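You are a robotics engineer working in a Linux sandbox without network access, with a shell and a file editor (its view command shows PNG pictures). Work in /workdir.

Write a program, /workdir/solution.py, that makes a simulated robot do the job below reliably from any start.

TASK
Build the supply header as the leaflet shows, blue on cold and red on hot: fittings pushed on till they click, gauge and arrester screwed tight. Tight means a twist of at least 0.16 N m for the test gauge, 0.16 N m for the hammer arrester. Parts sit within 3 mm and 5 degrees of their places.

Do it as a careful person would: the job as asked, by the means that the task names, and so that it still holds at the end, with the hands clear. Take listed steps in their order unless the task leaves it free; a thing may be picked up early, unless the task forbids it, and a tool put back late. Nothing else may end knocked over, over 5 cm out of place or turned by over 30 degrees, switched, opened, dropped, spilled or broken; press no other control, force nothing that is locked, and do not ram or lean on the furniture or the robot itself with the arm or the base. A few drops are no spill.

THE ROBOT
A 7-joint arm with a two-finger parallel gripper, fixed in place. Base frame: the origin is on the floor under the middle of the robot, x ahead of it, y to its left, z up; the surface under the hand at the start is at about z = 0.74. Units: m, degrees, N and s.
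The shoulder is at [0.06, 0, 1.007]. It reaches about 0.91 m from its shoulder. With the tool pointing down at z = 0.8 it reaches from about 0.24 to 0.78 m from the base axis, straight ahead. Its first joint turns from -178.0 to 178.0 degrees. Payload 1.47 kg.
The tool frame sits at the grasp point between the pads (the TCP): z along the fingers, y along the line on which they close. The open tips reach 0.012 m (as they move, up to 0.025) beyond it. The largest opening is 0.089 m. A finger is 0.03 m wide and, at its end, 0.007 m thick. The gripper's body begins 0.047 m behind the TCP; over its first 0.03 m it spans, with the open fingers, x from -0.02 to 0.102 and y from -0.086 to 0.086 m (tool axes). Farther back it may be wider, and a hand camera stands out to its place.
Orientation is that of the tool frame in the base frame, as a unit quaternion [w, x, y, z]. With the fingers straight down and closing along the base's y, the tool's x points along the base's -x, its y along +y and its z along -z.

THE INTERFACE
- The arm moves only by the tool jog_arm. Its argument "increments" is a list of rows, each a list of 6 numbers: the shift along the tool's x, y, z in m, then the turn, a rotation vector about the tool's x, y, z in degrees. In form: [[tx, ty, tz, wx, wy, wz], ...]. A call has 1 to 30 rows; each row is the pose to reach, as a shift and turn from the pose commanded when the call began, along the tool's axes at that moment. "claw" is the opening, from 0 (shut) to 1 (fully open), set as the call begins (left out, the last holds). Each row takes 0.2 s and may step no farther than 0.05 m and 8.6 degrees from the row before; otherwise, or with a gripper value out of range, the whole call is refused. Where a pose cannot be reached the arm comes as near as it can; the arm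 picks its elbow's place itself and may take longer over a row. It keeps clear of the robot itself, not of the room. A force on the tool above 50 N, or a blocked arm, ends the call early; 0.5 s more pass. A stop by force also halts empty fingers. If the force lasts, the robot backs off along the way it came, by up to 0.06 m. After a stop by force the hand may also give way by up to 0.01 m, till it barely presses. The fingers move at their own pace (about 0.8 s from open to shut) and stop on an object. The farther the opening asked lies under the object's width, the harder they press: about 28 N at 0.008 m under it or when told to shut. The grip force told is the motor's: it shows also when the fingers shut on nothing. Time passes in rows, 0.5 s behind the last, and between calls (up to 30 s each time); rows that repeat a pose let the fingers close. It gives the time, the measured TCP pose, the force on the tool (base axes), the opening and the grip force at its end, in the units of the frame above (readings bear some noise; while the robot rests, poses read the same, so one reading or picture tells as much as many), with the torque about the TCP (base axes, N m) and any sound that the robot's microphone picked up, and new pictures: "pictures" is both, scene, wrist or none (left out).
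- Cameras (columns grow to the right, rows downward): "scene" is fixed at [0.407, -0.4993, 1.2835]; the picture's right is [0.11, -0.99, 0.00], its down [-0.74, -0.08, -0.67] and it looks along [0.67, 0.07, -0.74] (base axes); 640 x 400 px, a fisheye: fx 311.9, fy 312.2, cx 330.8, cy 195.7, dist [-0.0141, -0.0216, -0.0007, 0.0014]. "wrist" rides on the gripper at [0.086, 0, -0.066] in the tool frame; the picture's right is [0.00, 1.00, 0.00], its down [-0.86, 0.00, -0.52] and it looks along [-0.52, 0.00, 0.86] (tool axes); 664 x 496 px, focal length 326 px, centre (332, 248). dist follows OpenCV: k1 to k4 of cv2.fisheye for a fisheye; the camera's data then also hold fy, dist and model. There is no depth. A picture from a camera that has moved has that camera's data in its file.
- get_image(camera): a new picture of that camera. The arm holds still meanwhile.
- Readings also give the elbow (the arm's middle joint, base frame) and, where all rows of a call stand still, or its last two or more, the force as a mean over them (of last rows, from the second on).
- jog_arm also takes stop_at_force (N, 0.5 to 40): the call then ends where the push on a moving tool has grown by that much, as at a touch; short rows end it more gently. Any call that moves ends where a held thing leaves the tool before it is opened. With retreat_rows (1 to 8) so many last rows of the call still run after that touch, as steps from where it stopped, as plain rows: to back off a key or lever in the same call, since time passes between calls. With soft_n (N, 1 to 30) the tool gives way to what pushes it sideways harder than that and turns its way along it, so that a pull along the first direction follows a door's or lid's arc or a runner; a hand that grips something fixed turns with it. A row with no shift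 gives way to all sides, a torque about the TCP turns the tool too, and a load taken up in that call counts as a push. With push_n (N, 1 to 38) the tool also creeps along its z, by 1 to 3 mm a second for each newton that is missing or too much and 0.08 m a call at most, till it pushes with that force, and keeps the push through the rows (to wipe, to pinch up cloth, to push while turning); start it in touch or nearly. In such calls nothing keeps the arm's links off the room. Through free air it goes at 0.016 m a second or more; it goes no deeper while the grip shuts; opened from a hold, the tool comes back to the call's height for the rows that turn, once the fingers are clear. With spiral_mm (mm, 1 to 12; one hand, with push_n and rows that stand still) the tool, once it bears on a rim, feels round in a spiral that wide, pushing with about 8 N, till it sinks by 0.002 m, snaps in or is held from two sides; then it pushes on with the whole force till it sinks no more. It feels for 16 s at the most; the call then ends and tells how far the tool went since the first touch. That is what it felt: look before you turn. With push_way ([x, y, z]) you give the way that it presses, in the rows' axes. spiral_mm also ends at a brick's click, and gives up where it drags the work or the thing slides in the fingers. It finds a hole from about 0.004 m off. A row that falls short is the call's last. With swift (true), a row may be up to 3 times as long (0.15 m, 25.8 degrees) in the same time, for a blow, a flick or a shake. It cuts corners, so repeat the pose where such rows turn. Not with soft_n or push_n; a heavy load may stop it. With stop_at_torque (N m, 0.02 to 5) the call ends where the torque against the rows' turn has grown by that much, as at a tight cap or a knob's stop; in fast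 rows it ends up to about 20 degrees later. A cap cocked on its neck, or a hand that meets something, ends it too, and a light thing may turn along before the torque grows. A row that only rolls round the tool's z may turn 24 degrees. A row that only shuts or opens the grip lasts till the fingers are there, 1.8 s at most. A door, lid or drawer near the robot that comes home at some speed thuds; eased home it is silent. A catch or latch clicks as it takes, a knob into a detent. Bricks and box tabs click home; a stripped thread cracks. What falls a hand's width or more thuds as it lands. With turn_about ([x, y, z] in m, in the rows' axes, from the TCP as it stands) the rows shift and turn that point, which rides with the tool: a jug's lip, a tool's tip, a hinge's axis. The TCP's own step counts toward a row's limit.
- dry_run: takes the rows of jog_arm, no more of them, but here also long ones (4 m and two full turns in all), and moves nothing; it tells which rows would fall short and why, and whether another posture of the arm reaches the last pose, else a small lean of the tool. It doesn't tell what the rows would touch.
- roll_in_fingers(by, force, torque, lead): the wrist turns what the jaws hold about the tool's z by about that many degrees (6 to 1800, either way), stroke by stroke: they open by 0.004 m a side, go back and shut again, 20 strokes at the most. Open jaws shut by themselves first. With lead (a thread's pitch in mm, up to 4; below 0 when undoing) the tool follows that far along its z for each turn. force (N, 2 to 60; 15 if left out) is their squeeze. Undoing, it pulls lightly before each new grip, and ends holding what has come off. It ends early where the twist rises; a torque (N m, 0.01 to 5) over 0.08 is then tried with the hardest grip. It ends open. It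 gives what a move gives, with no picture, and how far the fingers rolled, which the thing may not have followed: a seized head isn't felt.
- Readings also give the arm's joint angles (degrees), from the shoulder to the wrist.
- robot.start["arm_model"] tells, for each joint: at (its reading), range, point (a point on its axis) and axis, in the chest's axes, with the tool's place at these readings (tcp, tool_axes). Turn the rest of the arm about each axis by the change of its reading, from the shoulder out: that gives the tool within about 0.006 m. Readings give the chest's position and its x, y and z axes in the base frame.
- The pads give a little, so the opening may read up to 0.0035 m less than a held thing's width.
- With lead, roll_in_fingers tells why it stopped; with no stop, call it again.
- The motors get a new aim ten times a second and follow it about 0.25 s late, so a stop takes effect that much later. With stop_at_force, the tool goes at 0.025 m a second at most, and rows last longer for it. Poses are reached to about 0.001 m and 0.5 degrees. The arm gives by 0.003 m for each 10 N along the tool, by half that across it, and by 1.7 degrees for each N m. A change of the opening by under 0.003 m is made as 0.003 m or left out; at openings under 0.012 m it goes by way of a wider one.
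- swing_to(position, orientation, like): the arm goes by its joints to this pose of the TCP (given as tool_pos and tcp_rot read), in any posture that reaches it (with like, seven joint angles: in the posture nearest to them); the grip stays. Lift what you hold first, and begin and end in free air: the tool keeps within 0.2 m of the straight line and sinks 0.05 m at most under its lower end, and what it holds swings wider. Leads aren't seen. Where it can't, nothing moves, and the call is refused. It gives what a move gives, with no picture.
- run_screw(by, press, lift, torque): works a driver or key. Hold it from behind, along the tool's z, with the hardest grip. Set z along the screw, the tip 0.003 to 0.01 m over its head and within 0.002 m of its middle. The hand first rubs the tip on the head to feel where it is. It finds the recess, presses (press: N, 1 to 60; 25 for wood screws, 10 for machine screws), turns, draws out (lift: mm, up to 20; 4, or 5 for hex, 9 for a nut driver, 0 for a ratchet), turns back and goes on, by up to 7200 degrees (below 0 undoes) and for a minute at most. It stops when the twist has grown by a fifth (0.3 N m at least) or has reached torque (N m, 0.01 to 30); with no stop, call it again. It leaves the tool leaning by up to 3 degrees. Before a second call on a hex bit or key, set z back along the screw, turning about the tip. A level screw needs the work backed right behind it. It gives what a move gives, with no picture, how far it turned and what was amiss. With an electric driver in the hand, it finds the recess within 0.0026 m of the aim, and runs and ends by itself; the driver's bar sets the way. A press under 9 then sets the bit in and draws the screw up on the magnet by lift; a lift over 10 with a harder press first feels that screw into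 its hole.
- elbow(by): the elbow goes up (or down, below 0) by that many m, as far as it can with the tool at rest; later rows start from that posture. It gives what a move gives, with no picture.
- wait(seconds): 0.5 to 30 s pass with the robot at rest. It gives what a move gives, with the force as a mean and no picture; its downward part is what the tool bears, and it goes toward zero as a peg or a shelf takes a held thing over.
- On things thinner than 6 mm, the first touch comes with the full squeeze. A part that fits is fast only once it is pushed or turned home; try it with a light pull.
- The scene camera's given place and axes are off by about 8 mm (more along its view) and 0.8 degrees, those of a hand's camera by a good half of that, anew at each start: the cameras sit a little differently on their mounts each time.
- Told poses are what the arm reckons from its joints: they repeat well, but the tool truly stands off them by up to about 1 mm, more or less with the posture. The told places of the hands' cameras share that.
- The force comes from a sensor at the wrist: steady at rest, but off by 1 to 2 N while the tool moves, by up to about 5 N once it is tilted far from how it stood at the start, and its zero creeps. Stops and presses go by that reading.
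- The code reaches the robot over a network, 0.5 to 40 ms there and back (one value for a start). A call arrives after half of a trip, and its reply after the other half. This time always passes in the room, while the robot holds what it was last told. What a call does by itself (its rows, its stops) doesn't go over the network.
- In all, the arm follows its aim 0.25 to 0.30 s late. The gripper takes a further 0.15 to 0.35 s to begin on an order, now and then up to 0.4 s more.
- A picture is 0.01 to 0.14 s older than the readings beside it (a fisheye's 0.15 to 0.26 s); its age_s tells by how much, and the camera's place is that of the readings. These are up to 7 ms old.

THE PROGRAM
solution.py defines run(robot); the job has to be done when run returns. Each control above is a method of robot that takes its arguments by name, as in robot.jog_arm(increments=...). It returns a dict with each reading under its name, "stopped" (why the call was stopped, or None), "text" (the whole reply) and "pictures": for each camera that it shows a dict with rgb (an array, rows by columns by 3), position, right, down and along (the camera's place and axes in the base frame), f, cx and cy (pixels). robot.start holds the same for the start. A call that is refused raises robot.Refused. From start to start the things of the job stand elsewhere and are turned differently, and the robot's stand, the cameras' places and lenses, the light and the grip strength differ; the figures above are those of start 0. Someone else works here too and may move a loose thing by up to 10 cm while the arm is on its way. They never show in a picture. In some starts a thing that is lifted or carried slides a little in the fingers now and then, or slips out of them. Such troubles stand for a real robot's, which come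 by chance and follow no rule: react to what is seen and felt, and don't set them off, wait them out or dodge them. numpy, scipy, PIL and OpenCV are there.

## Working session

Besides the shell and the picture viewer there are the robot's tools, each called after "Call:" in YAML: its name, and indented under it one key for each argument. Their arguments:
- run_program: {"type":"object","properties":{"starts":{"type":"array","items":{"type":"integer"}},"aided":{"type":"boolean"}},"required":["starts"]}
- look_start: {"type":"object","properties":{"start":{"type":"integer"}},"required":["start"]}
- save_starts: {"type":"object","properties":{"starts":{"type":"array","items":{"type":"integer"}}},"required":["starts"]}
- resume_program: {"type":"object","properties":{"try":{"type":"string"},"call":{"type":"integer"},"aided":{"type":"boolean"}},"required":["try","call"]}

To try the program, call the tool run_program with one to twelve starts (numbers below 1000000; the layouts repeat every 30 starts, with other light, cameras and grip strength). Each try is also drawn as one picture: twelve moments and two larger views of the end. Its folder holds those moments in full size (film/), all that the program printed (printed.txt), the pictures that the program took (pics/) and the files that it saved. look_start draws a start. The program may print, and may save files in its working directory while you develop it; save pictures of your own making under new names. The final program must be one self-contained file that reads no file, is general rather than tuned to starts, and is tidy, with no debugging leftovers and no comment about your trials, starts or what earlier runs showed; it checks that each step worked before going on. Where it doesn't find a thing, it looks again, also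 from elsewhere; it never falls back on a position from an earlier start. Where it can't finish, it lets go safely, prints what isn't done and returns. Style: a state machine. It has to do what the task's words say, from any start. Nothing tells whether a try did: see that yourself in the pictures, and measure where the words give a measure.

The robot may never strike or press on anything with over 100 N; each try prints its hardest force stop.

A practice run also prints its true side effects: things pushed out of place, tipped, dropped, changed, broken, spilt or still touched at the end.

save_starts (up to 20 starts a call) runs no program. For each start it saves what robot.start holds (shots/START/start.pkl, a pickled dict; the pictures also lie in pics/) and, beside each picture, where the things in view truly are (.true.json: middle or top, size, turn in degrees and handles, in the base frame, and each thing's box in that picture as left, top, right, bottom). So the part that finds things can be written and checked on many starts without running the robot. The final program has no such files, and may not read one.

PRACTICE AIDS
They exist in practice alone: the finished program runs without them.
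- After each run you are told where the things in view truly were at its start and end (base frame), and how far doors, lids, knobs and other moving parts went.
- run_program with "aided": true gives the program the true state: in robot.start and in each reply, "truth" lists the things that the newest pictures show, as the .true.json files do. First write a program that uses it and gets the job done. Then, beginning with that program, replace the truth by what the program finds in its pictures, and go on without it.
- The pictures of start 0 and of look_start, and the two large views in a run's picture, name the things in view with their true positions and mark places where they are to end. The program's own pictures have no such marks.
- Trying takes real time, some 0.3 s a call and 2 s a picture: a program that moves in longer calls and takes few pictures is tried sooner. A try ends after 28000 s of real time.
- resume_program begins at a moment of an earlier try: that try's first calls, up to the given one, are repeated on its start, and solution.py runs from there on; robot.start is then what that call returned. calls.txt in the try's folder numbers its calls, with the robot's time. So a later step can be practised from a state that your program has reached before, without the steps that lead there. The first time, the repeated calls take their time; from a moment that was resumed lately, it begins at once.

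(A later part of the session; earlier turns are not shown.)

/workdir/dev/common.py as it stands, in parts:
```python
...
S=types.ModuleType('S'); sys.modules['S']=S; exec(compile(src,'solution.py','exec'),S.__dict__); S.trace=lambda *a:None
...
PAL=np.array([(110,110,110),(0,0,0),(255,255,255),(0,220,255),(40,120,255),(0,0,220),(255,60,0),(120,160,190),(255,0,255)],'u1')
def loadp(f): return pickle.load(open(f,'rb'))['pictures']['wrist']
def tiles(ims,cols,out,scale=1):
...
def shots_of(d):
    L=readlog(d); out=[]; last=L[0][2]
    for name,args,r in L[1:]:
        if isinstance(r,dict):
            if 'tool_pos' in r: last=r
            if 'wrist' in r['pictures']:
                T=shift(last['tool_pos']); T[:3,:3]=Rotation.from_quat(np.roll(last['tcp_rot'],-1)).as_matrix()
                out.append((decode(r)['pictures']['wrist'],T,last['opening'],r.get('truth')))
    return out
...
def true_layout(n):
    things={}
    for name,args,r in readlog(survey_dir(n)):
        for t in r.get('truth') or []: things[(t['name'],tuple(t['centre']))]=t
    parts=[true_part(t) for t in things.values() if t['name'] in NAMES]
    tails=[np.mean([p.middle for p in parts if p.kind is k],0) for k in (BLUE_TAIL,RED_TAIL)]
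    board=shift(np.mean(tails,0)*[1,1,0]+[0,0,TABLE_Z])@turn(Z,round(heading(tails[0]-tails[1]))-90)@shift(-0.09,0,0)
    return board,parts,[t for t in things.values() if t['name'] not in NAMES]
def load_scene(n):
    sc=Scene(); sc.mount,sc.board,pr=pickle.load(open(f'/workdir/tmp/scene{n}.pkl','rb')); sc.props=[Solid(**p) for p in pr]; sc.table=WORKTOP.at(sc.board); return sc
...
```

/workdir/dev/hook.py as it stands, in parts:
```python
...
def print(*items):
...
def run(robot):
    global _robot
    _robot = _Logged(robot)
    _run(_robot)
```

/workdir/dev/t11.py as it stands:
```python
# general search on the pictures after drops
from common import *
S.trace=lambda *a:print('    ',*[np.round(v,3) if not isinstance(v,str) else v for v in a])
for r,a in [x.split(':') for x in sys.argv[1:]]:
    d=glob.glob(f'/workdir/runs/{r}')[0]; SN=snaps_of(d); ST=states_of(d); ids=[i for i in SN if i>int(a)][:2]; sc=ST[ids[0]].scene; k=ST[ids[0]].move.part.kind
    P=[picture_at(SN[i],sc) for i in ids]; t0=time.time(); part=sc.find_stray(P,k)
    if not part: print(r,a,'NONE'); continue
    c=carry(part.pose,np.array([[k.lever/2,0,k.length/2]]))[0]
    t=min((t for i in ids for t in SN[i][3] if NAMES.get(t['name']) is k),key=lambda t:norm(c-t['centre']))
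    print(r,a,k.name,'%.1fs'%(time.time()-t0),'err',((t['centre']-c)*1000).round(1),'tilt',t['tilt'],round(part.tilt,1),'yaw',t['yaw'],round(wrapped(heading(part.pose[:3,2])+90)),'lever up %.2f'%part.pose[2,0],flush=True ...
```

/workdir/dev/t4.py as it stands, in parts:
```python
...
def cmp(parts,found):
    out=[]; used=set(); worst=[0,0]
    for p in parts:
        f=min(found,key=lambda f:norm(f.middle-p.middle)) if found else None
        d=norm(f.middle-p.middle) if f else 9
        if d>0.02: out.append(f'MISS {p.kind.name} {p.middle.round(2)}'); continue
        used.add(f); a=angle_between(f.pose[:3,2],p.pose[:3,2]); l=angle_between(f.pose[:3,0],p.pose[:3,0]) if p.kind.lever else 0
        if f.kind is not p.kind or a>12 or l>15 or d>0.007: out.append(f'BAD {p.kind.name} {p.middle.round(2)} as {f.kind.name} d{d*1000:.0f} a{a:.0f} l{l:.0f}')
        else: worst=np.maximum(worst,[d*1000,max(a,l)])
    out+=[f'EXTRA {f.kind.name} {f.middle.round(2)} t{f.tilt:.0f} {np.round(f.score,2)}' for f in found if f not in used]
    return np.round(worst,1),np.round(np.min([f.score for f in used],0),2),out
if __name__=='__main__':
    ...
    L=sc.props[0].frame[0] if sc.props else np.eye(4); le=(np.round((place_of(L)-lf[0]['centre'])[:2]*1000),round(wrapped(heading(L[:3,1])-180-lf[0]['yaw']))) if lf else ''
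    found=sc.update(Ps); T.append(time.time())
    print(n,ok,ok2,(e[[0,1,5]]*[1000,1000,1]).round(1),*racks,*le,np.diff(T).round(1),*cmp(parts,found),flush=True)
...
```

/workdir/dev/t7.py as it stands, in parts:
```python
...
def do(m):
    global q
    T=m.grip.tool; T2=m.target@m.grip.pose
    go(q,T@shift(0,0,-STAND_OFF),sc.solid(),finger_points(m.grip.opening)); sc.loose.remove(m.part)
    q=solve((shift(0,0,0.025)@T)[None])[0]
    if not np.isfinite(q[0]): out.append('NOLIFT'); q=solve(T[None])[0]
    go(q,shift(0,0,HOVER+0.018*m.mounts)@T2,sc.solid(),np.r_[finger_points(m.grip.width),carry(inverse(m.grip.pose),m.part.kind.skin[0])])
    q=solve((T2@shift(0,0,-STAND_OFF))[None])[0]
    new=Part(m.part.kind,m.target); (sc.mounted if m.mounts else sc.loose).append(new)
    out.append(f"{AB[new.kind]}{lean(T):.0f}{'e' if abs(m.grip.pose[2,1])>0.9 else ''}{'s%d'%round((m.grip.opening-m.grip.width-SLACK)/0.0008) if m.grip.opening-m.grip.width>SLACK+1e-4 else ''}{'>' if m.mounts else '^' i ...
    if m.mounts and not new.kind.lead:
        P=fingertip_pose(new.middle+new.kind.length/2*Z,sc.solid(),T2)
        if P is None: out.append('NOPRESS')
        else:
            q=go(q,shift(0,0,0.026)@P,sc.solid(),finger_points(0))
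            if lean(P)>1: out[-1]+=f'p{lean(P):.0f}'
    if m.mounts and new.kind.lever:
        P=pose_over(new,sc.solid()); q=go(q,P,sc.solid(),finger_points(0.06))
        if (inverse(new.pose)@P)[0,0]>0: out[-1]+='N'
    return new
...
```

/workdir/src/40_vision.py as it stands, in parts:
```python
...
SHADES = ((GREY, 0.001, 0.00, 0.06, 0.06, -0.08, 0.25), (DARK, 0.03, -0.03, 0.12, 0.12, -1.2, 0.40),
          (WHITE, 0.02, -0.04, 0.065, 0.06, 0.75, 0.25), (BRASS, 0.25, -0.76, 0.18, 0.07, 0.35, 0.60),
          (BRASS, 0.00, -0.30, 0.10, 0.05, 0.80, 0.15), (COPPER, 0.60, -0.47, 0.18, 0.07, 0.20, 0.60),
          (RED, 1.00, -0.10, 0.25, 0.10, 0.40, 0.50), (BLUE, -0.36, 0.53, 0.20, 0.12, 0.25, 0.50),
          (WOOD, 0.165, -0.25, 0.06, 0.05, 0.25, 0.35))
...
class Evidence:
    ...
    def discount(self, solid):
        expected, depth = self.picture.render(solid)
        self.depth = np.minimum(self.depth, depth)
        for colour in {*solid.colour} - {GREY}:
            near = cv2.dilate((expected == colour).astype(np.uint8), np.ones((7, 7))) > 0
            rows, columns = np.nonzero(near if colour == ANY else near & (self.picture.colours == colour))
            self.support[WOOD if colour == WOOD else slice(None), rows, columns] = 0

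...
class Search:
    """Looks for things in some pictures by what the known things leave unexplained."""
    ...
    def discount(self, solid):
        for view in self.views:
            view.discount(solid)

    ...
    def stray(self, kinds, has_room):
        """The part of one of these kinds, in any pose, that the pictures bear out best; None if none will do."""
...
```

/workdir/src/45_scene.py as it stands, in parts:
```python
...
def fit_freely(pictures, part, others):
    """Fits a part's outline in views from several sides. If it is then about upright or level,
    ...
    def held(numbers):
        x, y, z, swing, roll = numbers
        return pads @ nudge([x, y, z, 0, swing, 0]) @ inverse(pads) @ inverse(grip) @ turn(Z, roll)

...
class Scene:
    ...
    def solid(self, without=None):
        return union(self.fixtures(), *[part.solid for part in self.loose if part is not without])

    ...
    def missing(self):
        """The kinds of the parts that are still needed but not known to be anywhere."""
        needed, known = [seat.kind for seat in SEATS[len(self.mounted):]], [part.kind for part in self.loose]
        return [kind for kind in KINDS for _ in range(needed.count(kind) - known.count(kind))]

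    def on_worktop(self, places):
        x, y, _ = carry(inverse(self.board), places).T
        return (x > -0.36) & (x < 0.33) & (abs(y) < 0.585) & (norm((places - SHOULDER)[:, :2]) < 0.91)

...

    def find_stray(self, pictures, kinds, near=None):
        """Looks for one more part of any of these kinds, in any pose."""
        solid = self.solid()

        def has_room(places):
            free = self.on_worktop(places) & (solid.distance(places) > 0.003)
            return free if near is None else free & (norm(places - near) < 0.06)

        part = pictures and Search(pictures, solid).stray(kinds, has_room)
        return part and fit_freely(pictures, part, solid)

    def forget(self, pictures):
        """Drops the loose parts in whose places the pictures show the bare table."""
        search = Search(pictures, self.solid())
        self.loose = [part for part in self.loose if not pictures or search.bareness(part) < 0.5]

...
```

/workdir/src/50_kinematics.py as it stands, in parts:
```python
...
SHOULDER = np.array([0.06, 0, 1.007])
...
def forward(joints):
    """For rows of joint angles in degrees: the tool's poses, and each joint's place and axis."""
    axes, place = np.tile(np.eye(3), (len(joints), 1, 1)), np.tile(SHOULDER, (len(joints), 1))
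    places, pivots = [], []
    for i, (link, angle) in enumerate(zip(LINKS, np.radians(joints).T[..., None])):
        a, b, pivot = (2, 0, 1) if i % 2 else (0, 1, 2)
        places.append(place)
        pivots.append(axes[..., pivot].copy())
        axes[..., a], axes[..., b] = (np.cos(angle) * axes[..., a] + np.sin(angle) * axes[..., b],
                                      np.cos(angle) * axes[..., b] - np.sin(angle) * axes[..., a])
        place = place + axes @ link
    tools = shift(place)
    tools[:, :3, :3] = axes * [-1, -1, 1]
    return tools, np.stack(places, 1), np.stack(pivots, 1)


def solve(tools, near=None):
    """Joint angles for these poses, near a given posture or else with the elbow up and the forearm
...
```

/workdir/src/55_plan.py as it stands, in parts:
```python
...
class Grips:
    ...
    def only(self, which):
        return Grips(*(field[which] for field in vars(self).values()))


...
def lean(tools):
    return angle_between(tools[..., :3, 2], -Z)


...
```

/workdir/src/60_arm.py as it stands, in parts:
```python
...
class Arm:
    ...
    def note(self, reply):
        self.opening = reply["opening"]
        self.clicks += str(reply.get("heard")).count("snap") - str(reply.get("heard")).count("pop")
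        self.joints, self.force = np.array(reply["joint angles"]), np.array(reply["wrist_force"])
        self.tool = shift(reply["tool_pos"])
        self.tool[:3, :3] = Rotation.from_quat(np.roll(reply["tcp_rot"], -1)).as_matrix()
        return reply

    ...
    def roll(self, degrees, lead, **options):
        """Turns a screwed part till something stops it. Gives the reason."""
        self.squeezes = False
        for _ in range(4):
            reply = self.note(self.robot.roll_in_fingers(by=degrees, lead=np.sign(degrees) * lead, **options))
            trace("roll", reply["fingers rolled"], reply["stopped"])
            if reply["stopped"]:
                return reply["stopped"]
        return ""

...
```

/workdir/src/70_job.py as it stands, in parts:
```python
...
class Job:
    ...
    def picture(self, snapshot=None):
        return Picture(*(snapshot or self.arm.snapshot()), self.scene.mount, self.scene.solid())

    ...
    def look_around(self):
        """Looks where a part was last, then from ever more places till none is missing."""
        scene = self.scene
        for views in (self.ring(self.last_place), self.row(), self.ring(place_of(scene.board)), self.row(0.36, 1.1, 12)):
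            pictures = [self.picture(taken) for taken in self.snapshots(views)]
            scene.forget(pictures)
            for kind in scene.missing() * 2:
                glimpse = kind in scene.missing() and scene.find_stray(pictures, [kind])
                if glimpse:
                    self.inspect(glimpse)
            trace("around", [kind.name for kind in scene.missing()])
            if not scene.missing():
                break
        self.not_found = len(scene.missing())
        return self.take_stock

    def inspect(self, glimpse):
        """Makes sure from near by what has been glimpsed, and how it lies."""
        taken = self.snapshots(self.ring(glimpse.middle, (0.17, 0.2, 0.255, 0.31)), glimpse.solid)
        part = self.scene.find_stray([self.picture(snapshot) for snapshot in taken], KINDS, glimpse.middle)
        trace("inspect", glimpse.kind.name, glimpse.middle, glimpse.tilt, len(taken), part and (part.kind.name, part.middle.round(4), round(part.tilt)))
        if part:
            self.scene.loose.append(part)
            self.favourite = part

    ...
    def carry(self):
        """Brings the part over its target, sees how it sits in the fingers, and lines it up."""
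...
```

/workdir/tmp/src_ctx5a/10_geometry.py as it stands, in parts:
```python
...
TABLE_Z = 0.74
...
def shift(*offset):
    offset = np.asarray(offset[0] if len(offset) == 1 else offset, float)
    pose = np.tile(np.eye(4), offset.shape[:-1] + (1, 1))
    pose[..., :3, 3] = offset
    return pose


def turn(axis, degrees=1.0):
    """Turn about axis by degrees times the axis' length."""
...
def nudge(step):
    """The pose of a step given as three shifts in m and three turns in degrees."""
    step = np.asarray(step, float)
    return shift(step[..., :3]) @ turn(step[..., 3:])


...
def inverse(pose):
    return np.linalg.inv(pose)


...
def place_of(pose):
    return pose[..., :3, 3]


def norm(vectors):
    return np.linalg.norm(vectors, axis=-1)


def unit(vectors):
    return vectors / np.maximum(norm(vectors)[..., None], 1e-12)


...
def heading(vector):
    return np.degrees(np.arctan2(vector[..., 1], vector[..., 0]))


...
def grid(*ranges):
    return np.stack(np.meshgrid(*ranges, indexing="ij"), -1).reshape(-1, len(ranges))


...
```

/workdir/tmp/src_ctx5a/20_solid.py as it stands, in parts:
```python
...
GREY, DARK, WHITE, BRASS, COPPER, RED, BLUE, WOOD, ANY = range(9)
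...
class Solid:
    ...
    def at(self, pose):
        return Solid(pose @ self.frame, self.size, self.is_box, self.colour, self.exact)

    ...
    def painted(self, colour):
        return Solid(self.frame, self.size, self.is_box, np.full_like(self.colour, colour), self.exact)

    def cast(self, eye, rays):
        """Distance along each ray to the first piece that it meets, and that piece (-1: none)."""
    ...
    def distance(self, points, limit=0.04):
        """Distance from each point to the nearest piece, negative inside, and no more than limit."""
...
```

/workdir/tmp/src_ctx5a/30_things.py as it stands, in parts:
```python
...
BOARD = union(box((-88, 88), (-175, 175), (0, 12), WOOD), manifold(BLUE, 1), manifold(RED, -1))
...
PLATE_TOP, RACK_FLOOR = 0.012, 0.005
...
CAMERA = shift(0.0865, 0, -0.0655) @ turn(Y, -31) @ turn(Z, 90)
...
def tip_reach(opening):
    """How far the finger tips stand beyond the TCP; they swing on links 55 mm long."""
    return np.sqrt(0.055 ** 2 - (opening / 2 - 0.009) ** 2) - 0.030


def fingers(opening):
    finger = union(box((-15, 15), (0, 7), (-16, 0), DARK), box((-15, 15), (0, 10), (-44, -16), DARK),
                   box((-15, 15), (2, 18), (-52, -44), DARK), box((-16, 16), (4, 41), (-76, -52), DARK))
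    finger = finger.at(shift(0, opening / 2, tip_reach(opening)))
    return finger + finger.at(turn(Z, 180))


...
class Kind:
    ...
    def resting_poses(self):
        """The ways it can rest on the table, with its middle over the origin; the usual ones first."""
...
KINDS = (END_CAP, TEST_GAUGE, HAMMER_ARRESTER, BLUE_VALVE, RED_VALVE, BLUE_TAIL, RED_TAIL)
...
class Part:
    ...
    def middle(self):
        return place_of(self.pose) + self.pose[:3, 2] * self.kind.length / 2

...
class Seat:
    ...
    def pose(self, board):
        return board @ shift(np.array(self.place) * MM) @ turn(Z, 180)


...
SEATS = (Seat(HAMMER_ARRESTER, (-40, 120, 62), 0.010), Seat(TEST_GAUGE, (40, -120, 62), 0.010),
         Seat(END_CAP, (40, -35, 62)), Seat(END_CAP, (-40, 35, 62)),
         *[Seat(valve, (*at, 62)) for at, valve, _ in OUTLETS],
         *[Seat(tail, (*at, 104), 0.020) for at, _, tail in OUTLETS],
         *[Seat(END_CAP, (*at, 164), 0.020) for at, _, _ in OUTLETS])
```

```bash
cd /workdir/dev; export OMP_NUM_THREADS=1 OPENBLAS_NUM_THREADS=1
sed -i 's/ {np.round(f.score,2)}//; s/,np.round(np.min(\[f.score for f in used\],0),2)//; s/found=sc.update(Ps);/sc.find_parts(Ps); found=sc.loose;/' t4.py
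sed -i 's/sc.find_stray(P,k)/sc.find_stray(P,[k])/' t11.py
sed -i "s/P=pose_over(new,sc.solid()); q=go/P=pose_over(new,sc.solid())\n        if P is None: out.append('NOVIEW'); return new\n        q=go/" t7.py
(timeout 570 python t4.py > ../tmp/t4.out 2>&1 &) ; timeout 570 python t7.py > ../tmp/t7.out 2>&1; cat ../tmp/t4.out; cut -c1-330 ../tmp/t7.out
```

```text
0 True True [-0.7  0.6  0.1] [  90. -299. -180.] [ 89. 301.  -0.] [ 0.9  2.7  5.2 13.3] [3.5 1.5] []
1 True True [-0.5 -0.5 -0. ] [  90. -301.    0.] [ 90. 300.  -0.] [ 0.6  2.6  5.8 13.8] [3.  1.5] []
2 True True [0.2 1.1 0.1] [ 90. 302.  -0.] [  91. -299.    0.] [-17.   3.] 0 [ 0.6  2.9  4.3 12.2] [3.1 2. ] []
3 True True [0.6 0.2 0. ] [ 91. 301.  -0.] [  91. -300. -180.] [ 0.8  2.8  5.  12.3] [3.3 3. ] []
4 True True [ 1.1 -0.5 -0. ] [ 92. 300.  -0.] [  92. -301.    0.] [ 0.8  2.8  5.4 14.2] [3.4 2.5] []
5 True True [ 0.6 -0.3 -0. ] [ 91. 300.  -0.] [  91. -301.    0.] [ 0.7  2.9  5.1 13. ] [2.6 1.5] []
6 True True [0.4 1.  0. ] [  91. -299.    0.] [ 91. 301.   0.] [0.6 2.7 4.  9. ] [2.2 1.5] []
7 True True [ 0.2 -0.2 -0.1] [  90. -301.    0.] [ 91. 300.  -0.] [ 0.7  3.   4.  11.2] [2.5 1. ] []
8 True True [ 0.2 -0.4 -0.1] [ 91. 300.  -0.] [  90. -301.    0.] [ 0.8  3.   4.  10.3] [2.5 1. ] []
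9 True True [ 0.2 -0.1  0. ] [ 91. 300.  -0.] [  91. -301.    0.] [-17.  -1.] 0 [ 0.6  2.6  3.5 10.9] [1.9 1.5] []
10 True True [-0.2 -0.8 -0.1] [ 91. 300.  -0.] [  89. -301.    0.] [ 0.4  2.   3.5 10.2] [2.5 1. ] []
11 True True [0.7 1.7 0.2] [ 91. 303. 180.] [  92. -299. -180.] [-10.  13.] 1 [0.6 1.9 3.8 9.7] [3.3 2.5] []
12 True True [-0.1 -0.1 -0. ] [ 90. 300.  -0.] [  91. -300.   -0.] [-17.   0.] 0 [ 0.6  2.5  4.2 11.5] [2.1 1.5] []
13 True True [0.5 0.1 0. ] [ 91. 300.  -0.] [  91. -300.    0.] [ 0.5  2.3  3.7 11.1] [2.2 1. ] []
14 True True [-0.8  0.3 -0. ] [ 89. 300.  -0.] [  89. -300. -180.] [ 0.7  2.3  4.3 11.9] [2. 1.] []
15 True True [-0.5 -0.7 -0.1] [ 90. 300.  -0.] [  90. -301.   -0.] [-18.  -2.] 0 [ 0.5  1.8  3.9 10.5] [2.3 1.5] []
16 True True [ 1.5 -0.3 -0.1] [ 93. 300.  -0.] [  92. -301.   -0.] [0.4 1.8 3.5 9.7] [3.4 2. ] []
17 True True [0.1 0.4 0. ] [  90. -299.    0.] [ 91. 300.  -0.] [-17.   1.] 0 [0.4 2.4 4.4 8.5] [2.8 1.5] []
18 True True [-0.5  0.6  0.1] [  90. -300. -180.] [ 89. 301.  -0.] [ 0.7  3.1  5.1 10.2] [2.7 2.5] []
19 True True [-0.6 -0.5 -0. ] [ 90. 299.  -0.] [  90. -301.   -0.] [0.5 1.8 3.2 8.9] [2.7 1. ] []
20 True True [-0.4  0.4  0.1] [  90. -300. -180.] [ 89. 300.  -0.] [0.6 2.  3.4 8.4] [2.3 2. ] []
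21 True True [0.1 0.3 0. ] [ 91. 301.  -0.] [  91. -300.   -0.] [ 0.4  2.2  5.4 15. ] [2.7 2. ] []
22 True True [1.9 0.1 0. ] [  93. -301.    0.] [ 92. 301.  -0.] [ 0.6  3.   3.7 10.3] [3.6 1. ] []
23 True True [0.3 0.7 0.1] [ 90. 301.  -0.] [  91. -300.    0.] [0.6 2.4 3.3 9. ] [2.3 1. ] []
24 True True [ 0.1 -1.2 -0.1] [ 91. 299.  -0.] [  90. -301.  180.] [ 0.6  2.4  4.3 10.4] [3.6 2. ] []
25 True True [-0.3 -0.2 -0. ] [ 90. 300.  -0.] [  90. -301.    0.] [ 0.6  2.9  3.6 10.4] [2.2 1.5] []
26 True True [1.2 0.4 0. ] [  92. -300.    0.] [ 92. 301.  -0.] [0.5 2.  3.3 8.6] [4. 4.] []
27 True True [0.2 1.4 0.1] [  91. -298.    0.] [ 90. 302.  -0.] [-17.   1.] 1 [0.6 2.5 4.5 8.4] [2.8 1.5] []
28 True True [ 0.6 -0.5 -0. ] [ 91. 300.  -0.] [  91. -301.   -0.] [ 0.4  1.8  4.3 12.2] [2.7 1. ] []
29 True True [ 0.4 -0.1 -0. ] [  90. -300.    0.] [ 91. 301.  -0.] [ 0.6  2.7  4.3 11.4] [2.3 1. ] []
0 22 A4_15 A30^60 A0>0 G0>0 c15>15 c0>0 v0_0 v30^60 v0>0 v30^60 v0>0 v0_0 v0_0 v30^60 v0>0 v30^60 v0>0 t0>0 t0>0 t15>15 t30>30 c0>0 c0>0 c15>15 c0>0
1 17 A4_15 A30^60 A0>0 G15^15 G0>0 c0>0 c0>0 v30^60 v0>0 v0_0 v30^60 v0>0 v15_15 v30^60 v0>0 v30^60 v0>0 t15>15 t30>30 t0>0 t0>0 c0>0 c15>15 c0>0 c0>0
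2 25 A30^60 A0>0 G0>0 c0>0 c0>0 v15_15 v30^60 v0>0 v34es10_34 v30^60 v0>0 v0_0 v30^60 v0>0 v0_0 v30^60 v0>0 t15>15 t15>15 t15>15 t15>15 c0>0 c0>0 c0>0 c0>0
3 20 A30^60 A0>0 G0>0 c0>0 c15>15 v30^60 v0>0 v15_15 v30^60 v0>0 v0_0 v30^60 v0>0 v30^60 v0>0 t15>15 t15>15 t0>0 t0>0 c15>15 c0>0 c0>0 c15>15
4 28 PARK c30^30 PARK v15_15 A19_15 A30^60 A0>0 G30^30 G0>0 c15>15 c0>0 v30^60 v30>30p10 v30^60 v0>0p10 v0_0 v30^60 v0>0 v30^60 v0>0 t30>30p10 t45>45p10 t0>0 t15>15 c15>15p10 c15>15p10 c0>0 c0>0
5 34 PARK c45^45 A30^60 A0>0 G0>0 c0>0 c0>0 v4e_4 v0_0 v30^60 v0>0 v30^60 v0>0 v4e_3 v30^60 v0>0 v38_38 v30^60 v0>0 t15>15 t30>30 t0>0 t0>0 c15>15 c0>0 c15>15 c0>0
6 17 A30^60 A0>0 G0>0 c15>15 c0>0 v0_0 v30^60 v0>0 v0_0 v30^60 v0>0 v30^60 v0>0 v30^60 v0>0 t0>0 t0>0 t15>15 t30>30 c0>0 c0>0 c0>0 c0>0
7 29 A30^60 A0>0 tight G0>0 c0>0 c0>0 v3e_3 v45s10_45 v30^60 v0>0 v30^60 v0>0 v30^60 v0>0 v0_0 v30^60 v0>0 t15>15 t15>15 t15>15 t15>15 c0>0 c0>0 c15>15 c0>0
8 23 A19_19 A30^60 A0>0 G0>0 c0>0 c0>0 v15_15 v30^60 v15>15 v30^60 v0>0 v15_15 v30^60 v0>0 v0_0 v30^60 v0>0 t15>15 t15>15 t0>0 t0>0 c0>0 c15>15 c15>15 c30^30 c0>0
9 13 A4_15 A30^60 A0>0 G0>0 c0>0 c15>15 v0_0 v0_0 v30^60 v30>30 v30^60 v0>0 v15_15 v0_0 v30^60 v0>0 v30^60 v0>0 t15>15 t15>15 t15>15 t15>15 c0>0 c0>0 c0>0 c0>0
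10 24 A4_15 A30^60 A0>0 G0>0 c15>15 tight c0>0 v4e_4 v15_15 v30^60 v0>0 v30^60 v0>0 v0>0 v30^60 v0>0 t15>15 t15>15 t0>0 t0>0 c15>15 c0>0 c0>0 c45^45 c0>0
11 22 PARK c45^45 A30^60 A0>0 G0>0 c0>0 c0>0 v30^60 v0>0 v30^60 v0>0 v0>0 v30^60 v0>0 t15>15 t15>15 t15>15 t15>15 c30^30 c0>0 c0>0 c15>15 c0>0
12 15 PARK c15^15 A30^60 A0>0 G0>0 c0>0 c0>0 v0_0 v30^60 v0>0 v30^60 v0>0 v30^60 v0>0 v15_15 v30^60 v0>0 t30>30p10 t30>30 t0>0 t0>0 tight c15>15p10 c0>0 c15>15 c45^45 c0>0
13 21 PARK v30_30 A30^60 A0>0 G0>0 c0>0 c0>0 v0_0 v30^60 v0>0 v30^60 v0>0 v30^60 v0>0 v19e_19 v30^60 v0>0 t30>30p10 t30>30 t0>0 t0>0 c15>15p10 c15>15 c0>0 c0>0
14 23 A30^60 A0>0 G15^15 G0>0 c15>15 c0>0 v30^60 v0>0 v33e_33 v30^60 v0>0 v11e_11 v30^60 v0>0 v30^60 v0>0 t15>15 t15>15 t15>15 t15>15 c0>0 c0>0 c0>0 c15>15
15 18 A30^60 A0>0 G0>0 c0>0 c0>0 v23s10_23 v30^60 v0>0 v30^60 v0>0 v30^60 v0>0 v30^60 v0>0 t15>15 t30>30 t0>0 t0>0 c0>0 c0>0 c0>0 c0>0
16 14 A30^60 A0>0 G0>0 c0>0 c0>0 v15_15 v30^60 v0>0 v15_15 v30^60 v0>0 v30^60 v0>0 v15_15 v30^60 v0>0 t30>30p10 t30>30 t0>0 t0>0 c15>15p10 c0>0 c0>0 c0>0
17 12 A11_0 A30^60 A0>0 G0>0 c0>0 c0>0 v30^60 v0>0 v30^60 v0>0 v0_0 v30^60 v0>0 v30^60 v0>0 t0>0 t0>0 t15>15 t30>30 c15>15 c0>0 c45^45 c0>0 c0>0
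18 12 A4_15 A30^60 A0>0 G0>0 c15>15 c0>0 v0_0 v30^60 v15>15 v30^60 v0>0 v30^60 v0>0 v30^60 v0>0 t15>15 t15>15 t15>15 t15>15 c0>0 c0>0 c0>0 c0>0
19 21 A32_30 A30^60 A0>0 G0>0 c0>0 c15>15 v30_30 v4e_4 v30^60 v0>0 v30^60 v0>0 v0_0 v30^60 v0>0 v30^60 v0>0 t30>30p10 t30>30 t0>0 t0>0 c0>0p10 c0>0 c0>0 c15>15
20 15 A11_0 A30^60 A0>0 G0>0 c0>0 c0>0 v30^60 v0>0 v30^60 v0>0 v15_15 v0_0 v30^60 v0>0 v30^60 v0>0 t15>15 t15>15 t15>15 t15>15 c0>0 c0>0 c0>0 c0>0
21 18 A4_15 A30^60 A0>0 G15^15 G0>0 c0>0 c0>0 v15_15 v12e_12 v30^60 v0>0 v30^60 v0>0 v0_0 v30^60 v0>0 v30^60 v0>0 t15>15 t30>30 t0>0 t0>0 c15>15 c0>0 c0>0 c15>15
22 15 A32_30 A30^60 A0>0 G0>0 c0>0 c15>15 v0_0 v30^60 v0>0 v30_30 v30^60 v0>0 v0_0 v15_15 v30^60 v0>0 v30^60 v0>0 t15>15 t15>15 t15>15 t15>15 c0>0 c0>0 c0>0 c30^30 c0>0
23 14 A30^60 A0>0 G0>0 c0>0 c0>0 v0_0 v30^60 v0>0 v30^60 v0>0 v30^60 v0>0 v30_30 v30^60 v0>0 t15>15 t15>15 t15>15 t15>15 c0>0 c0>0 c0>0 c0>0
24 23 PARK v0^0 PARK c15^15 A30^60 A0>0 G30^30 G0>0 c15>15 c0>0 v0>0 v3e_3 v30^60 v0>0 v30^60 v0>0 v30^60 v0>0 t15>15 t30>30 t0>0 t0>0 c0>0 c30^30 c0>0 c0>0 c0>0
25 16 A30^60 A0>0 G0>0 c0>0 c0>0 v15_15 v30^60 v0>0 v30^60 v0>0 v15_15 v30^60 v0>0 v30^60 v0>0 t15>15 t15>15 t15>15 t15>15 c0>0 c15>15 c0>0 c15>15
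26 17 A30^60 A0>0 G0>0 c0>0 c0>0 v30^60 v0>0 v37s30_37 v0_0 v30^60 v0>0 v30^60 v0>0 v15_15 v30^60 v0>0 t15>15 t15>15 t15>15 t15>15 c15>15 c0>0 c0>0 c0>0
27 17 A4_15 A30^60 A0>0 G0>0 c0>0 c0>0 v0_0 v0_0 v30^60 v0>0 v30^60 v0>0 v30_30 v30^60 v0>0 v15_15 v30^60 v0>0 t15>15 t15>15 t15>15 t15>15 c0>0 c0>0 c0>0 c0>0
28 15 PARK c45^45 PARK c15^15 A30^60 A0>0 G15^15 G0>0 c0>0 c0>0 v15_15 v30^60 v0>0 v30^60 v0>0 v30^60 v0>0 v0_0 v30^60 v0>0 t30>30p10 t30>30 t0>0 t0>0 c15>15p10 c0>0 c0>0 c0>0
```

```bash
cd /workdir/dev; export OMP_NUM_THREADS=1 OPENBLAS_NUM_THREADS=1
tail -1 ../tmp/t7.out | cut -c1-300
cat > mock.py <<'EOF'
# crude stand-in for the robot, to exercise rare branches offline:  mock.py layout seed drop_rate fail_rate
from common import *
import traceback
n,seed,DROP,FAIL=int(sys.argv[1]),int(sys.argv[2]),float(sys.argv[3]),float(sys.argv[4])
rng=np.random.default_rng(seed); LOG=open(f'/workdir/tmp/mock{n}_{seed}.txt','w')
def log(*a): print(*[v.round(3).tolist() if isinstance(v,np.ndarray) else round(v,3) if isinstance(v,float) else v for v in a],file=LOG,flush=True)
S.trace=log; S.print=lambda *a:log('##',*a,traceback.format_exc() if isinstance(a[0],ValueError) else '')
COL=np.zeros((9,3))
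for c,a,b,_,_,lev,_ in SHADES[::-1]:
    v=np.array([a,0,b]); COL[c]=np.clip(110*np.exp(v-v.max()+lev)-4,0,255)
COL[ANY]=COL[DARK]
class Refused(Exception): pass
class Robot:
    Refused=Refused
    def __init__(s):
        s.sc=load_scene(n); s.sc.loose=true_layout(n)[1]; s.sc.props[0]=s.sc.props[0].painted(WHITE)
        s.tool=shift(0.4255,-0.1053,1.071)@turn(Y,180); s.open=0.0887; s.held=None; s.on={}; s.heard=None; s.force=0; s.calls=0; s.fall=None; s.start=s.reply()
    def reply(s,stopped=None,**k):
        s.calls+=1; q=solve(s.tool[None])[0]; s.q=q if np.isfinite(q[0]) else getattr(s,'q',np.array([0,-10,0,105,0,80,0.]))
        r={'opening':s.open,'heard':s.heard,'joint angles':s.q,'wrist_force':[0,0,s.force],'tool_pos':place_of(s.tool).tolist(),'tcp_rot':np.roll(Rotation.from_matrix(s.tool[:3,:3]).as_quat(),1),'stopped':stopped,**k}; s.heard=None; s.force=0; return r
    def seat_under(s,p):
        for i,seat in enumerate(SEATS):
            P=seat.pose(s.sc.board)
            if seat.kind is p.kind and norm((place_of(P)-place_of(p.pose))[:2])<0.004 and abs(P[2,3]-p.pose[2,3])<0.06 and (i not in s.on or s.on[i][0] is p) and p.tilt<8: return i,P
        return None,None
    def gap(s):
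        if s.held:
            p=s.held; p.pose=s.tool@s.inhand; i,P=s.seat_under(p)
            if i is not None: return p.pose[2,3]-P[2,3]-(s.block or (0.007 if p.kind.lead else 0.001))
            return carry(p.pose,p.kind.fine_skin[0])[:,2].min()-TABLE_Z+0.003 if s.lifted else 1
        if s.open<0.002:
            tip=carry(s.tool,np.array([[0,0,tip_reach(0)]]))[0]
            for p,_ in s.on.values():
                if norm((tip-p.middle)[:2])<0.012 and abs(tip[2]-p.pose[2,3]-p.kind.length)<0.01: return tip[2]-p.pose[2,3]-p.kind.length-0.007*np.sin(np.radians(lean(s.tool)))
        return 1
    def scatter(s,p,far):
        for _ in range(2000):
            poses=p.kind.resting_poses(); poses=poses[rng.integers(len(poses))]; P=turn(Z,rng.uniform(0,360))@poses[rng.integers(len(poses))]
            if rng.random()<0.25: P=turn(rng.normal(size=3),60)@P; P=shift(-Part(p.kind,P).middle)@P
            P=shift(*(p.middle[:2]+rng.uniform(-far,far,2)),0)@P; pts=carry(P,p.kind.fine_skin[0]); up=TABLE_Z-pts[:,2].min()
            if BOARD.only([0]).at(s.sc.board).distance(pts*[1,1,0]+[0,0,TABLE_Z+0.005]).min()<0: up+=PLATE_TOP
            if s.sc.solid(p).distance(pts+(up+0.001)*Z).min()>0 and norm((p.middle-SHOULDER)[:2])<0.88: p.pose=shift(0,0,up)@P; log('>> lands',p.kind.name,p.middle,round(p.tilt)); return
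    def release(s,fell=False):
        p=s.held; s.held=None; i,P=s.seat_under(p)
        if i is not None and not fell:
            if i not in s.on:
                yaw=heading((inverse(P)@p.pose)[:3,0]); p.pose=shift(0,0,s.block or 0.001*(not p.kind.lead))@P@turn(Z,yaw+rng.normal()*2); s.on[i]=[p,False]
            s.sc.loose.append(p); return
        s.sc.loose.append(p); low=carry(p.pose,p.kind.fine_skin[0])[:,2].min()-TABLE_Z
        if fell or low>0.02 or min(abs(p.tilt-a) for a in (0,90,180))>10: s.scatter(p,0.1 if fell else 0.01)
        else: p.pose=shift(0,0,-low)@p.pose
    def claw(s,o):
        if o>s.open:
            if s.held: s.release()
            s.open=o; return
        if s.held: return
        for p in s.sc.loose:
            x,y,z=carry(inverse(s.tool)@p.pose,p.kind.fine_skin[0]).T; m=(abs(x)<0.015)&(z<0.022)&(z>-0.02)&(abs(y)<s.open/2+0.002)
            if m.sum()>5 and np.ptp(y[m])>o:
                s.open=np.ptp(y[m])-0.001; p.pose=shift(-s.tool[:3,1]*(y[m].max()+y[m].min())/2)@p.pose; s.held=p; s.sc.loose.remove(p); s.inhand=inverse(s.tool)@p.pose; s.lifted=False
                s.fall=rng.integers(3,40) if rng.random()<DROP else None; s.block=0.017 if rng.random()<FAIL else 0; s.z0=s.tool[2,3]; return
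        s.open=o
    def jog_arm(s,increments,claw=None,stop_at_force=None,push_n=None,**k):
        assert 1<=len(increments)<=30; d=np.diff(np.vstack([np.zeros(6),increments]),axis=0)
        if not (norm(d[:,:3])<=0.05).all() or not (norm(d[:,3:])<=8.6).all(): raise Refused('step too long')
        if claw is not None: s.claw(claw*0.089)
        T0=s.tool
        if push_n:
            s.tool=shift(0,0,-min(s.gap(),0.08))@s.tool; s.gap()
            for rec in s.on.values():
                if not s.held and norm((place_of(s.tool)-rec[0].middle)[:2])<0.02 and not rec[1] and abs(s.tool[2,3]-0.025-rec[0].pose[2,3]-rec[0].kind.length)<0.008 and push_n>20 and rng.random()>FAIL*2: rec[1]=True; s.heard='snap'; rec[0].pose=shift(0,0,-0.001)@rec[0].pose
            return s.reply()
        for row in increments:
            s.tool=T0@nudge(row); g=s.gap()
            if s.held:
                s.lifted|=s.tool[2,3]>s.z0+0.01; i=[i for i,r in s.on.items() if r[0] is s.held]
                if i and s.tool[2,3]>s.z0+0.001:
                    if s.on[i[0]][1]: s.force=-9
                    else: del s.on[i[0]]
                if s.fall is not None and not i and any(row):
                    s.fall-=1
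                    if s.fall<0: s.release(True); s.open=0; return s.reply('a held thing left the tool')
            if g<0 and (stop_at_force or g<-0.01): s.tool=shift(0,0,-g)@s.tool; s.gap(); return s.reply('force')
        return s.reply()
    def roll_in_fingers(s,by,lead,torque=None):
        p=s.held
        if by>0:
            ok=rng.random()>FAIL*2; s.block=0 if ok else 0.007; s.tool=shift(0,0,-0.007*ok)@s.tool; s.gap(); s.release(); s.open+=0.008
            return s.reply('the twist rose to the torque asked' if ok else None,**{'fingers rolled':1400}) if p else 0
        s.on={i:r for i,r in s.on.items() if r[0] is not p}; return s.reply('it came off',**{'fingers rolled':-700})
    def wait(s,seconds): return s.reply()
    def swing_to(s,position,orientation,like):
        s.tool=shift(position); s.tool[:3,:3]=Rotation.from_quat(np.roll(orientation,-1)).as_matrix(); return s.reply()
    def get_image(s,camera):
        C=s.tool@CAMERA; solid=s.sc.solid()+fingers(s.open).at(s.tool)
        if s.held: solid=solid+s.held.solid
        px=grid(np.arange(496),np.arange(664))[:,::-1]; _,piece=solid.cast(place_of(C),unit(np.c_[(px-[331.5,247.5])/326,np.ones(len(px))])@C[:3,:3].T)
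        col=np.where(piece<=2,GREY,solid.colour[piece]); rgb=cv2.GaussianBlur(COL[col].reshape(496,664,3),(0,0),0.7)+rng.normal(size=(496,664,3))*2
        return {'pictures':{'wrist':dict(rgb=rgb.clip(0,255).astype('u1'),f=326,cx=332,cy=248,position=place_of(C),right=C[:3,0],down=C[:3,1],along=C[:3,2])}}
_roll=Robot.roll_in_fingers
def roll(s,by,lead,torque=None): return _roll(s,by,lead,torque) if s.held else s.reply(**{'fingers rolled':1800})
Robot.roll_in_fingers=roll
r=Robot(); t0=time.time()
try: S.run(r)
except Exception: log(traceback.format_exc()); print(traceback.format_exc())
print(n,seed,'on',len(r.on),'clicked',sum(v[1] for v in r.on.values()),'calls',r.calls,'%.0fs'%(time.time()-t0),'drops',open(LOG.name).read().count('>> lands'),[l for l in open(LOG.name) if l.startswith('##')][-1].strip()[:100])
EOF
(timeout 560 python mock.py 1 1 0.25 0 &) ; timeout 560 python mock.py 3 2 0.1 0.15; sleep 5; grep -E '^(##|>>|inspect|around)' ../tmp/mock1_1.txt | cut -c1-200 | head -70
```

```text
28 15 PARK c45^45 PARK c15^15 A30^60 A0>0 G15^15 G0>0 c0>0 c0>0 v15_15 v30^60 v0>0 v30^60 v0>0 v30^60 v0>0 v0_0 v30^60 v0>0 t30>30p10 t30>30 t0>0 t0>0 c15>15p10 c0>0 c0>0 c0>0
1 1 on 5 clicked 3 calls 377 182s drops 4 ## not mounted: blue valve, red valve, red valve, blue tail, blue tail, red tail, red tail, end cap,
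## found 16 parts 
## 1: the hammer arrester is on 
## 2: the test gauge is on 
## 3: the end cap is on 
## 4: the end cap is on 
## 5: the blue valve is on 
>> lands blue valve [0.463, 0.238, 0.773] 16
## the part has left the fingers 
inspect blue valve [0.463, 0.238, 0.773] 16.364 4 ('blue valve', array([0.4634, 0.2383, 0.7728]), 16)
around []
>> lands blue valve [0.422, 0.33, 0.771] 180
## the part has left the fingers 
inspect blue valve [0.422, 0.33, 0.771] 180.0 4 ('blue valve', array([0.4222, 0.3297, 0.7711]), 180)
around []
>> lands blue valve [0.423, 0.335, 0.753] 90
## the part has left the fingers 
inspect blue valve [0.423, 0.335, 0.753] 90.0 4 ('blue valve', array([0.4233, 0.3354, 0.7526]), 90)
around []
>> lands blue valve [0.741, 0.279, 0.753] 90
## the part has left the fingers 
## the blue valve has fallen off 
inspect blue valve [0.741, 0.279, 0.753] 90.0 4 ('blue valve', array([0.7408, 0.279 , 0.7526]), 90)
around []
## no blue valve is within reach 
around []
## not mounted: blue valve, red valve, red valve, blue tail, blue tail, red tail, red tail, end cap, end cap, end cap, end cap 
```

```bash
cd /workdir/dev; ps aux | grep mock | head -3; grep -E '^(##|>>|inspect|Trace|  File|[A-Za-z]*Error)' ../tmp/mock3_2.txt | cut -c1-160 | head -90
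```

```text
agent     5130  0.0  0.0   4320  2684 ?        S    19:00   0:00 grep mock
## found 16 parts 
## 1: the hammer arrester is on 
## the test gauge didn't go on 
## the test gauge didn't go on 
## 2: the test gauge is on 
>> lands end cap [0.734, -0.044, 0.753] 90
## the part has left the fingers 
## the end cap has fallen off 
inspect end cap [0.734, -0.044, 0.753] 90.0 4 ('end cap', array([ 0.7339, -0.0438,  0.7525]), 90)
## 3: the end cap is on 
>> lands end cap [0.529, 0.07, 0.765] 99
## the part has left the fingers 
## the end cap has fallen off 
inspect end cap [0.529, 0.07, 0.765] 98.616 4 ('end cap', array([0.5293, 0.0695, 0.7648]), 99)
>> lands end cap [0.32, 0.227, 0.754] 0
## the part has left the fingers 
inspect end cap [0.32, 0.227, 0.754] 0.0 4 ('end cap', array([0.3198, 0.2272, 0.7541]), 0)
>> lands end cap [0.234, 0.209, 0.753] 90
## the part has left the fingers 
## 4: the end cap is on 
## 5: the blue valve is on 
## 6: the blue valve is on 
## 7: the red valve is on 
## 8: the red valve is on 
## 9: the blue tail is on 
## 10: the blue tail is on 
## 11: the red tail is on 
## 12: the red tail is on 
## the end cap has fallen off 
inspect end cap [0.661, 0.464, 0.764] 28.742 4 None
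inspect end cap [0.661, 0.464, 0.764] 28.742 4 None
inspect end cap [0.661, 0.464, 0.764] 28.742 4 None
inspect end cap [0.661, 0.464, 0.764] 28.742 4 None
## the end cap has fallen off 
inspect end cap [0.631, 0.444, 0.754] 77.601 4 None
inspect end cap [0.631, 0.444, 0.754] 77.601 4 None
inspect end cap [0.631, 0.444, 0.754] 77.601 4 None
inspect end cap [0.631, 0.444, 0.754] 77.601 4 None
inspect end cap [0.631, 0.444, 0.754] 77.601 4 None
inspect end cap [0.631, 0.444, 0.754] 77.601 4 None
## the end cap has fallen off 
inspect end cap [0.649, 0.447, 0.777] 56.299 4 None
inspect end cap [0.649, 0.447, 0.777] 56.299 4 None
inspect end cap [0.649, 0.447, 0.777] 56.299 4 None
inspect end cap [0.649, 0.447, 0.777] 56.299 4 None
inspect end cap [0.649, 0.447, 0.777] 56.299 4 None
inspect end cap [0.649, 0.447, 0.777] 56.299 4 None
inspect end cap [0.649, 0.447, 0.777] 56.299 4 None
inspect end cap [0.649, 0.447, 0.777] 56.299 4 None
## no end cap is within reach 
inspect end cap [0.641, 0.467, 0.754] 82.472 4 None
inspect end cap [0.641, 0.467, 0.754] 82.472 4 None
inspect end cap [0.641, 0.467, 0.754] 82.472 4 None
inspect end cap [0.641, 0.467, 0.754] 82.472 4 None
inspect end cap [0.641, 0.467, 0.754] 82.472 4 None
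inspect end cap [0.641, 0.467, 0.754] 82.472 4 None
```

```bash
cd /workdir; python - <<'EOF'
def sub(path, old, new, count=1):
    s = open(path).read()
    assert s.count(old) >= 1, (path, old)
    open(path, "w").write(s.replace(old, new, count))
J = "src/70_job.py"
sub(J, '''            for kind in scene.missing() * 2:
                glimpse = kind in scene.missing() and scene.find_stray(pictures, [kind])
                if glimpse:
                    self.inspect(glimpse)
''', '''            search = Search(pictures, scene.solid())
            for kind in scene.missing() * 3 if pictures else ():
                glimpse = kind in scene.missing() and search.stray([kind], scene.is_free)
                if glimpse:
                    search.discount(glimpse.solid.painted(ANY))
                    self.inspect(glimpse)
''')
sub(J, "part = self.scene.find_stray([self.picture(snapshot) for snapshot in taken], KINDS, glimpse.middle)",
       "part = taken and self.scene.find_stray([self.picture(snapshot) for snapshot in taken], glimpse.middle)")
S = "src/45_scene.py"
a = open(S).read()
i, j = a.index("    def find_stray("), a.index("    def forget(")
a = a[:i] + '''    def is_free(self, places):
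        return self.on_worktop(places) & (self.solid().distance(places) > 0.003)

    def find_stray(self, pictures, near):
        """Looks for one more part near a place, of any kind and in any pose."""
        part = Search(pictures, self.solid()).stray(KINDS, lambda at: self.is_free(at) & (norm(at - near) < 0.06))
        return part and fit_freely(pictures, part, self.solid())

''' + a[j:]
open(S, "w").write(a)
sub("dev/mock.py", "for p,_ in s.on.values():\n                if norm((tip", "for p,_ in list(s.on.values())[::-1]:\n                if norm((tip")
sub("dev/t11.py", "part=sc.find_stray(P,[k])", "part=Search(P,sc.solid()).stray([k],sc.is_free); part=part and sc.find_stray(P,part.middle); print(part and part.kind.name)")
EOF
cd dev; export OMP_NUM_THREADS=1 OPENBLAS_NUM_THREADS=1; cat drops.py; (timeout 560 python mock.py 3 5 0.1 0.15 &) ; python drops.py 019 | cut -c1-200
```

```text
from common import *
for d in sorted(glob.glob(f'/workdir/runs/{sys.argv[1]}*')):
    L=readlog(d); last=None; picks=0; t0=0
    for i,(n,a,r) in enumerate(L):
        if not isinstance(r,dict) or 'tool_pos' not in r: continue
        if a.get('claw')==0 and r['opening']>0.01: picks+=1; g=r
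        if (last and 'claw' not in a and n=='jog_arm' and last['grasp_force']>15 and last['opening']>0.008 and r['opening']<0.008) or 'left the tool' in str(r['stopped']):
            st=state_at(d,i); k=st.move.part.kind.name
            nxt=next((x[2] for x in L[i:] if isinstance(x[2],dict) and x[0]=='get_image' and x[2].get('truth')),None)
            tr=[(t['centre'],t['tilt']) for t in nxt['truth'] if NAMES.get(t['name']) is st.move.part.kind] if nxt else []
            tr=min(tr,key=lambda t:norm(np.subtract(t[0],r['tool_pos'])[:2]),default=None)
            print(d[-7:],i,'pick',picks,k,'dt %.1f'%(r['t']-g['t']),'from',np.round(g['tool_pos'],3),'at',np.round(r['tool_pos'],3),'lean %.0f'%lean(tool_of(r)),str(r['stopped'])[:18],r['opening'],r.get('heard'),L[i+1][2].get('heard'),tr)
        last=r
    print(d[-7:],'picks',picks,'grip',g['grasp_force'])
_start0 163 pick 5 end cap dt 2.9 from [ 0.743 -0.294  0.777] at [ 0.708 -0.213  0.898] lean 15 stopped in row 5:  0.0 None None ([0.711, -0.241, 0.758], 57)
_start0 1053 pick 37 blue valve dt 8.3 from [0.649 0.006 0.845] at [ 0.438 -0.331  0.894] lean 0 stopped in row 13: 0.0 thud None ([0.425, -0.33, 0.751], 90)
_start0 1103 pick 39 blue valve dt 1.4 from [0.389 0.37  0.782] at [0.389 0.37  0.807] lean 0 stopped in row 4:  0.0 None None ([0.421, 0.379, 0.761], 59)
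_start0 picks 46 grip 28.0
start10 355 pick 11 blue valve dt 2.0 from [0.35  0.411 0.782] at [0.359 0.41  0.811] lean 0 stopped in row 1:  0.0 None None ([0.32, 0.357, 0.76], 90)
start10 403 pick 12 blue valve dt 1.3 from [0.569 0.321 0.771] at [0.569 0.321 0.797] lean 15 stopped in row 4:  0.0 None None ([0.566, 0.31, 0.751], 90)
start10 527 pick 15 blue valve dt 1.5 from [0.464 0.373 0.772] at [0.464 0.374 0.797] lean 30 stopped in row 4:  0.03 None None ([0.46, 0.371, 0.751], 90)
start10 832 pick 24 blue valve dt 11.0 from [0.65  0.205 0.846] at [ 0.45  -0.312  0.822] lean 0 stopped in row 4:  0.0 thud None ([0.578, -0.261, 0.751], 90)
start10 922 pick 25 blue valve dt 2.7 from [ 0.576 -0.258  0.772] at [ 0.578 -0.26   0.908] lean 30 stopped in row 4:  0.0057 None None ([0.658, -0.334, 0.751], 90)
start10 999 pick 26 blue valve dt 4.3 from [ 0.653 -0.328  0.772] at [ 0.535 -0.326  0.892] lean 20 stopped in row 3:  0.0 thud None ([0.665, -0.397, 0.751], 90)
start10 picks 26 grip 27.9
start11 picks 56 grip 27.7
start12 picks 54 grip 28.1
start19 picks 53 grip 27.5
_start2 672 pick 23 blue valve dt 9.8 from [0.65  0.105 0.845] at [0.391 0.19  0.811] lean 0 stopped in row 11: 0.0 None None ([0.334, 0.1, 0.751], 90)
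_start2 997 pick 35 blue valve dt 1.6 from [0.55  0.27  0.782] at [0.55  0.271 0.807] lean 0 stopped in row 4:  0.0 None None ([0.519, 0.226, 0.751], 90)
_start2 picks 43 grip 28.5
start26 923 pick 32 blue valve dt 3.3 from [0.57  0.291 0.782] at [0.575 0.282 0.887] lean 0 stopped in row 1:  0.0 thud None ([0.459, 0.25, 0.76], 90)
start26 picks 36 grip 28.1
start28 85 pick 2 hammer arrester dt 2.4 from [ 0.767 -0.028  0.776] at [ 0.767 -0.028  0.828] lean 30 stopped in row 2:  0.0 None None ([0.764, -0.038, 0.754], 90)
start28 291 pick 9 blue valve dt 12.1 from [0.729 0.258 0.772] at [ 0.56 -0.11  0.8 ] lean 15 stopped in row 1:  0.0 None None ([0.539, -0.096, 0.751], 90)
start28 899 pick 31 blue valve dt 9.0 from [0.651 0.305 0.846] at [0.486 0.453 0.944] lean 0 stopped in row 8:  0.0 thud None ([0.547, 0.457, 0.751], 90)
start28 1125 pick 40 blue valve dt 9.4 from [0.651 0.304 0.846] at [0.423 0.309 0.824] lean 0 stopped in row 10: 0.0 None None ([0.473, 0.319, 0.771], 0)
start28 picks 47 grip 28.5
_start4 picks 11 grip 28.1
_start5 picks 51 grip 28.4
_start7 picks 53 grip 27.9
_start8 picks 52 grip 28.2
```

```bash
cd /workdir/dev; export OMP_NUM_THREADS=1 OPENBLAS_NUM_THREADS=1; python t11.py 019_start0:163 019_start0:1053 019_start0:1103 019_start10:355 019_start10:403 019_start10:527 019_start10:832 019_start10:922 019_start10:999 019_start2:672 019_start2:997 019_start26:923 019_start28:85 019_start28:291 019_start28:899 019_start28:1125 2>&1 | grep -v '^     free' | paste - - | cut -c1-200;  grep -E '^(##|>>|inspect|Trace|  File|[A-Za-z]*Error)' ../tmp/mock3_5.txt | cut -c1-160 | head -70
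```

```text
end cap	019_start0 163 end cap 5.0s err [ 1.1 -0.5  0.3] tilt 57 44.0 yaw 41.0 -133 lever up 0.00
blue valve	019_start0 1053 blue valve 5.8s err [-0.2  0.2 -1.5] tilt 90 90.0 yaw 151.0 151 lever up -0.02
blue valve	019_start0 1103 blue valve 5.1s err [-0.3 -0.1  0.4] tilt 59 56.4 yaw 105.0 106 lever up -0.83
blue valve	019_start10 355 blue valve 4.1s err [-0.2  1.2 -0. ] tilt 90 90.0 yaw -33.0 -33 lever up -1.00
blue valve	019_start10 403 blue valve 5.9s err [-0.4  0.6 -1.3] tilt 90 90.0 yaw -10.0 -10 lever up -0.05
blue valve	019_start10 527 blue valve 5.6s err [-0.2  0.8 -1. ] tilt 90 90.0 yaw 142.0 142 lever up -0.10
blue valve	019_start10 832 blue valve 5.5s err [ 0.7 -0.2 -0.6] tilt 90 90.0 yaw -151.0 -151 lever up -0.16
blue valve	019_start10 922 blue valve 5.4s err [ 0.6  0.3 -0.6] tilt 90 90.0 yaw -146.0 -146 lever up -0.15
blue valve	019_start10 999 blue valve 5.1s err [ 0.1  1.  -0.5] tilt 90 90.0 yaw -77.0 -77 lever up -0.17
blue valve	019_start2 672 blue valve 6.3s err [-0.4 -0.8 -0.6] tilt 90 90.0 yaw 120.0 120 lever up -0.15
blue valve	019_start2 997 blue valve 6.2s err [ 0.2 -0.4 -0.6] tilt 90 90.0 yaw -50.0 -50 lever up -0.15
blue valve	019_start26 923 blue valve 4.5s err [-0.3 -0.8 -0.1] tilt 90 90.0 yaw 146.0 146 lever up -1.00
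hammer arrester	019_start28 85 hammer arrester 3.8s err [-0.1  0.1 -0.6] tilt 90 90.0 yaw -8.0 -8 lever up 0.00
blue valve	019_start28 291 blue valve 5.4s err [-0.4  0.4 -1.1] tilt 90 90.0 yaw 69.0 69 lever up -0.09
blue valve	019_start28 899 blue valve 5.7s err [ 0.2  0.7 -1.3] tilt 90 90.0 yaw -32.0 -32 lever up -0.05
None	019_start28 1125 NONE
## found 16 parts 
## 1: the hammer arrester is on 
## 2: the test gauge is on 
## 3: the end cap is on 
## 4: the end cap is on 
## 5: the blue valve is on 
## 6: the blue valve is on 
## the red valve didn't go on 
## force 
## the red valve may not be fast 
## 7: the red valve is on 
```

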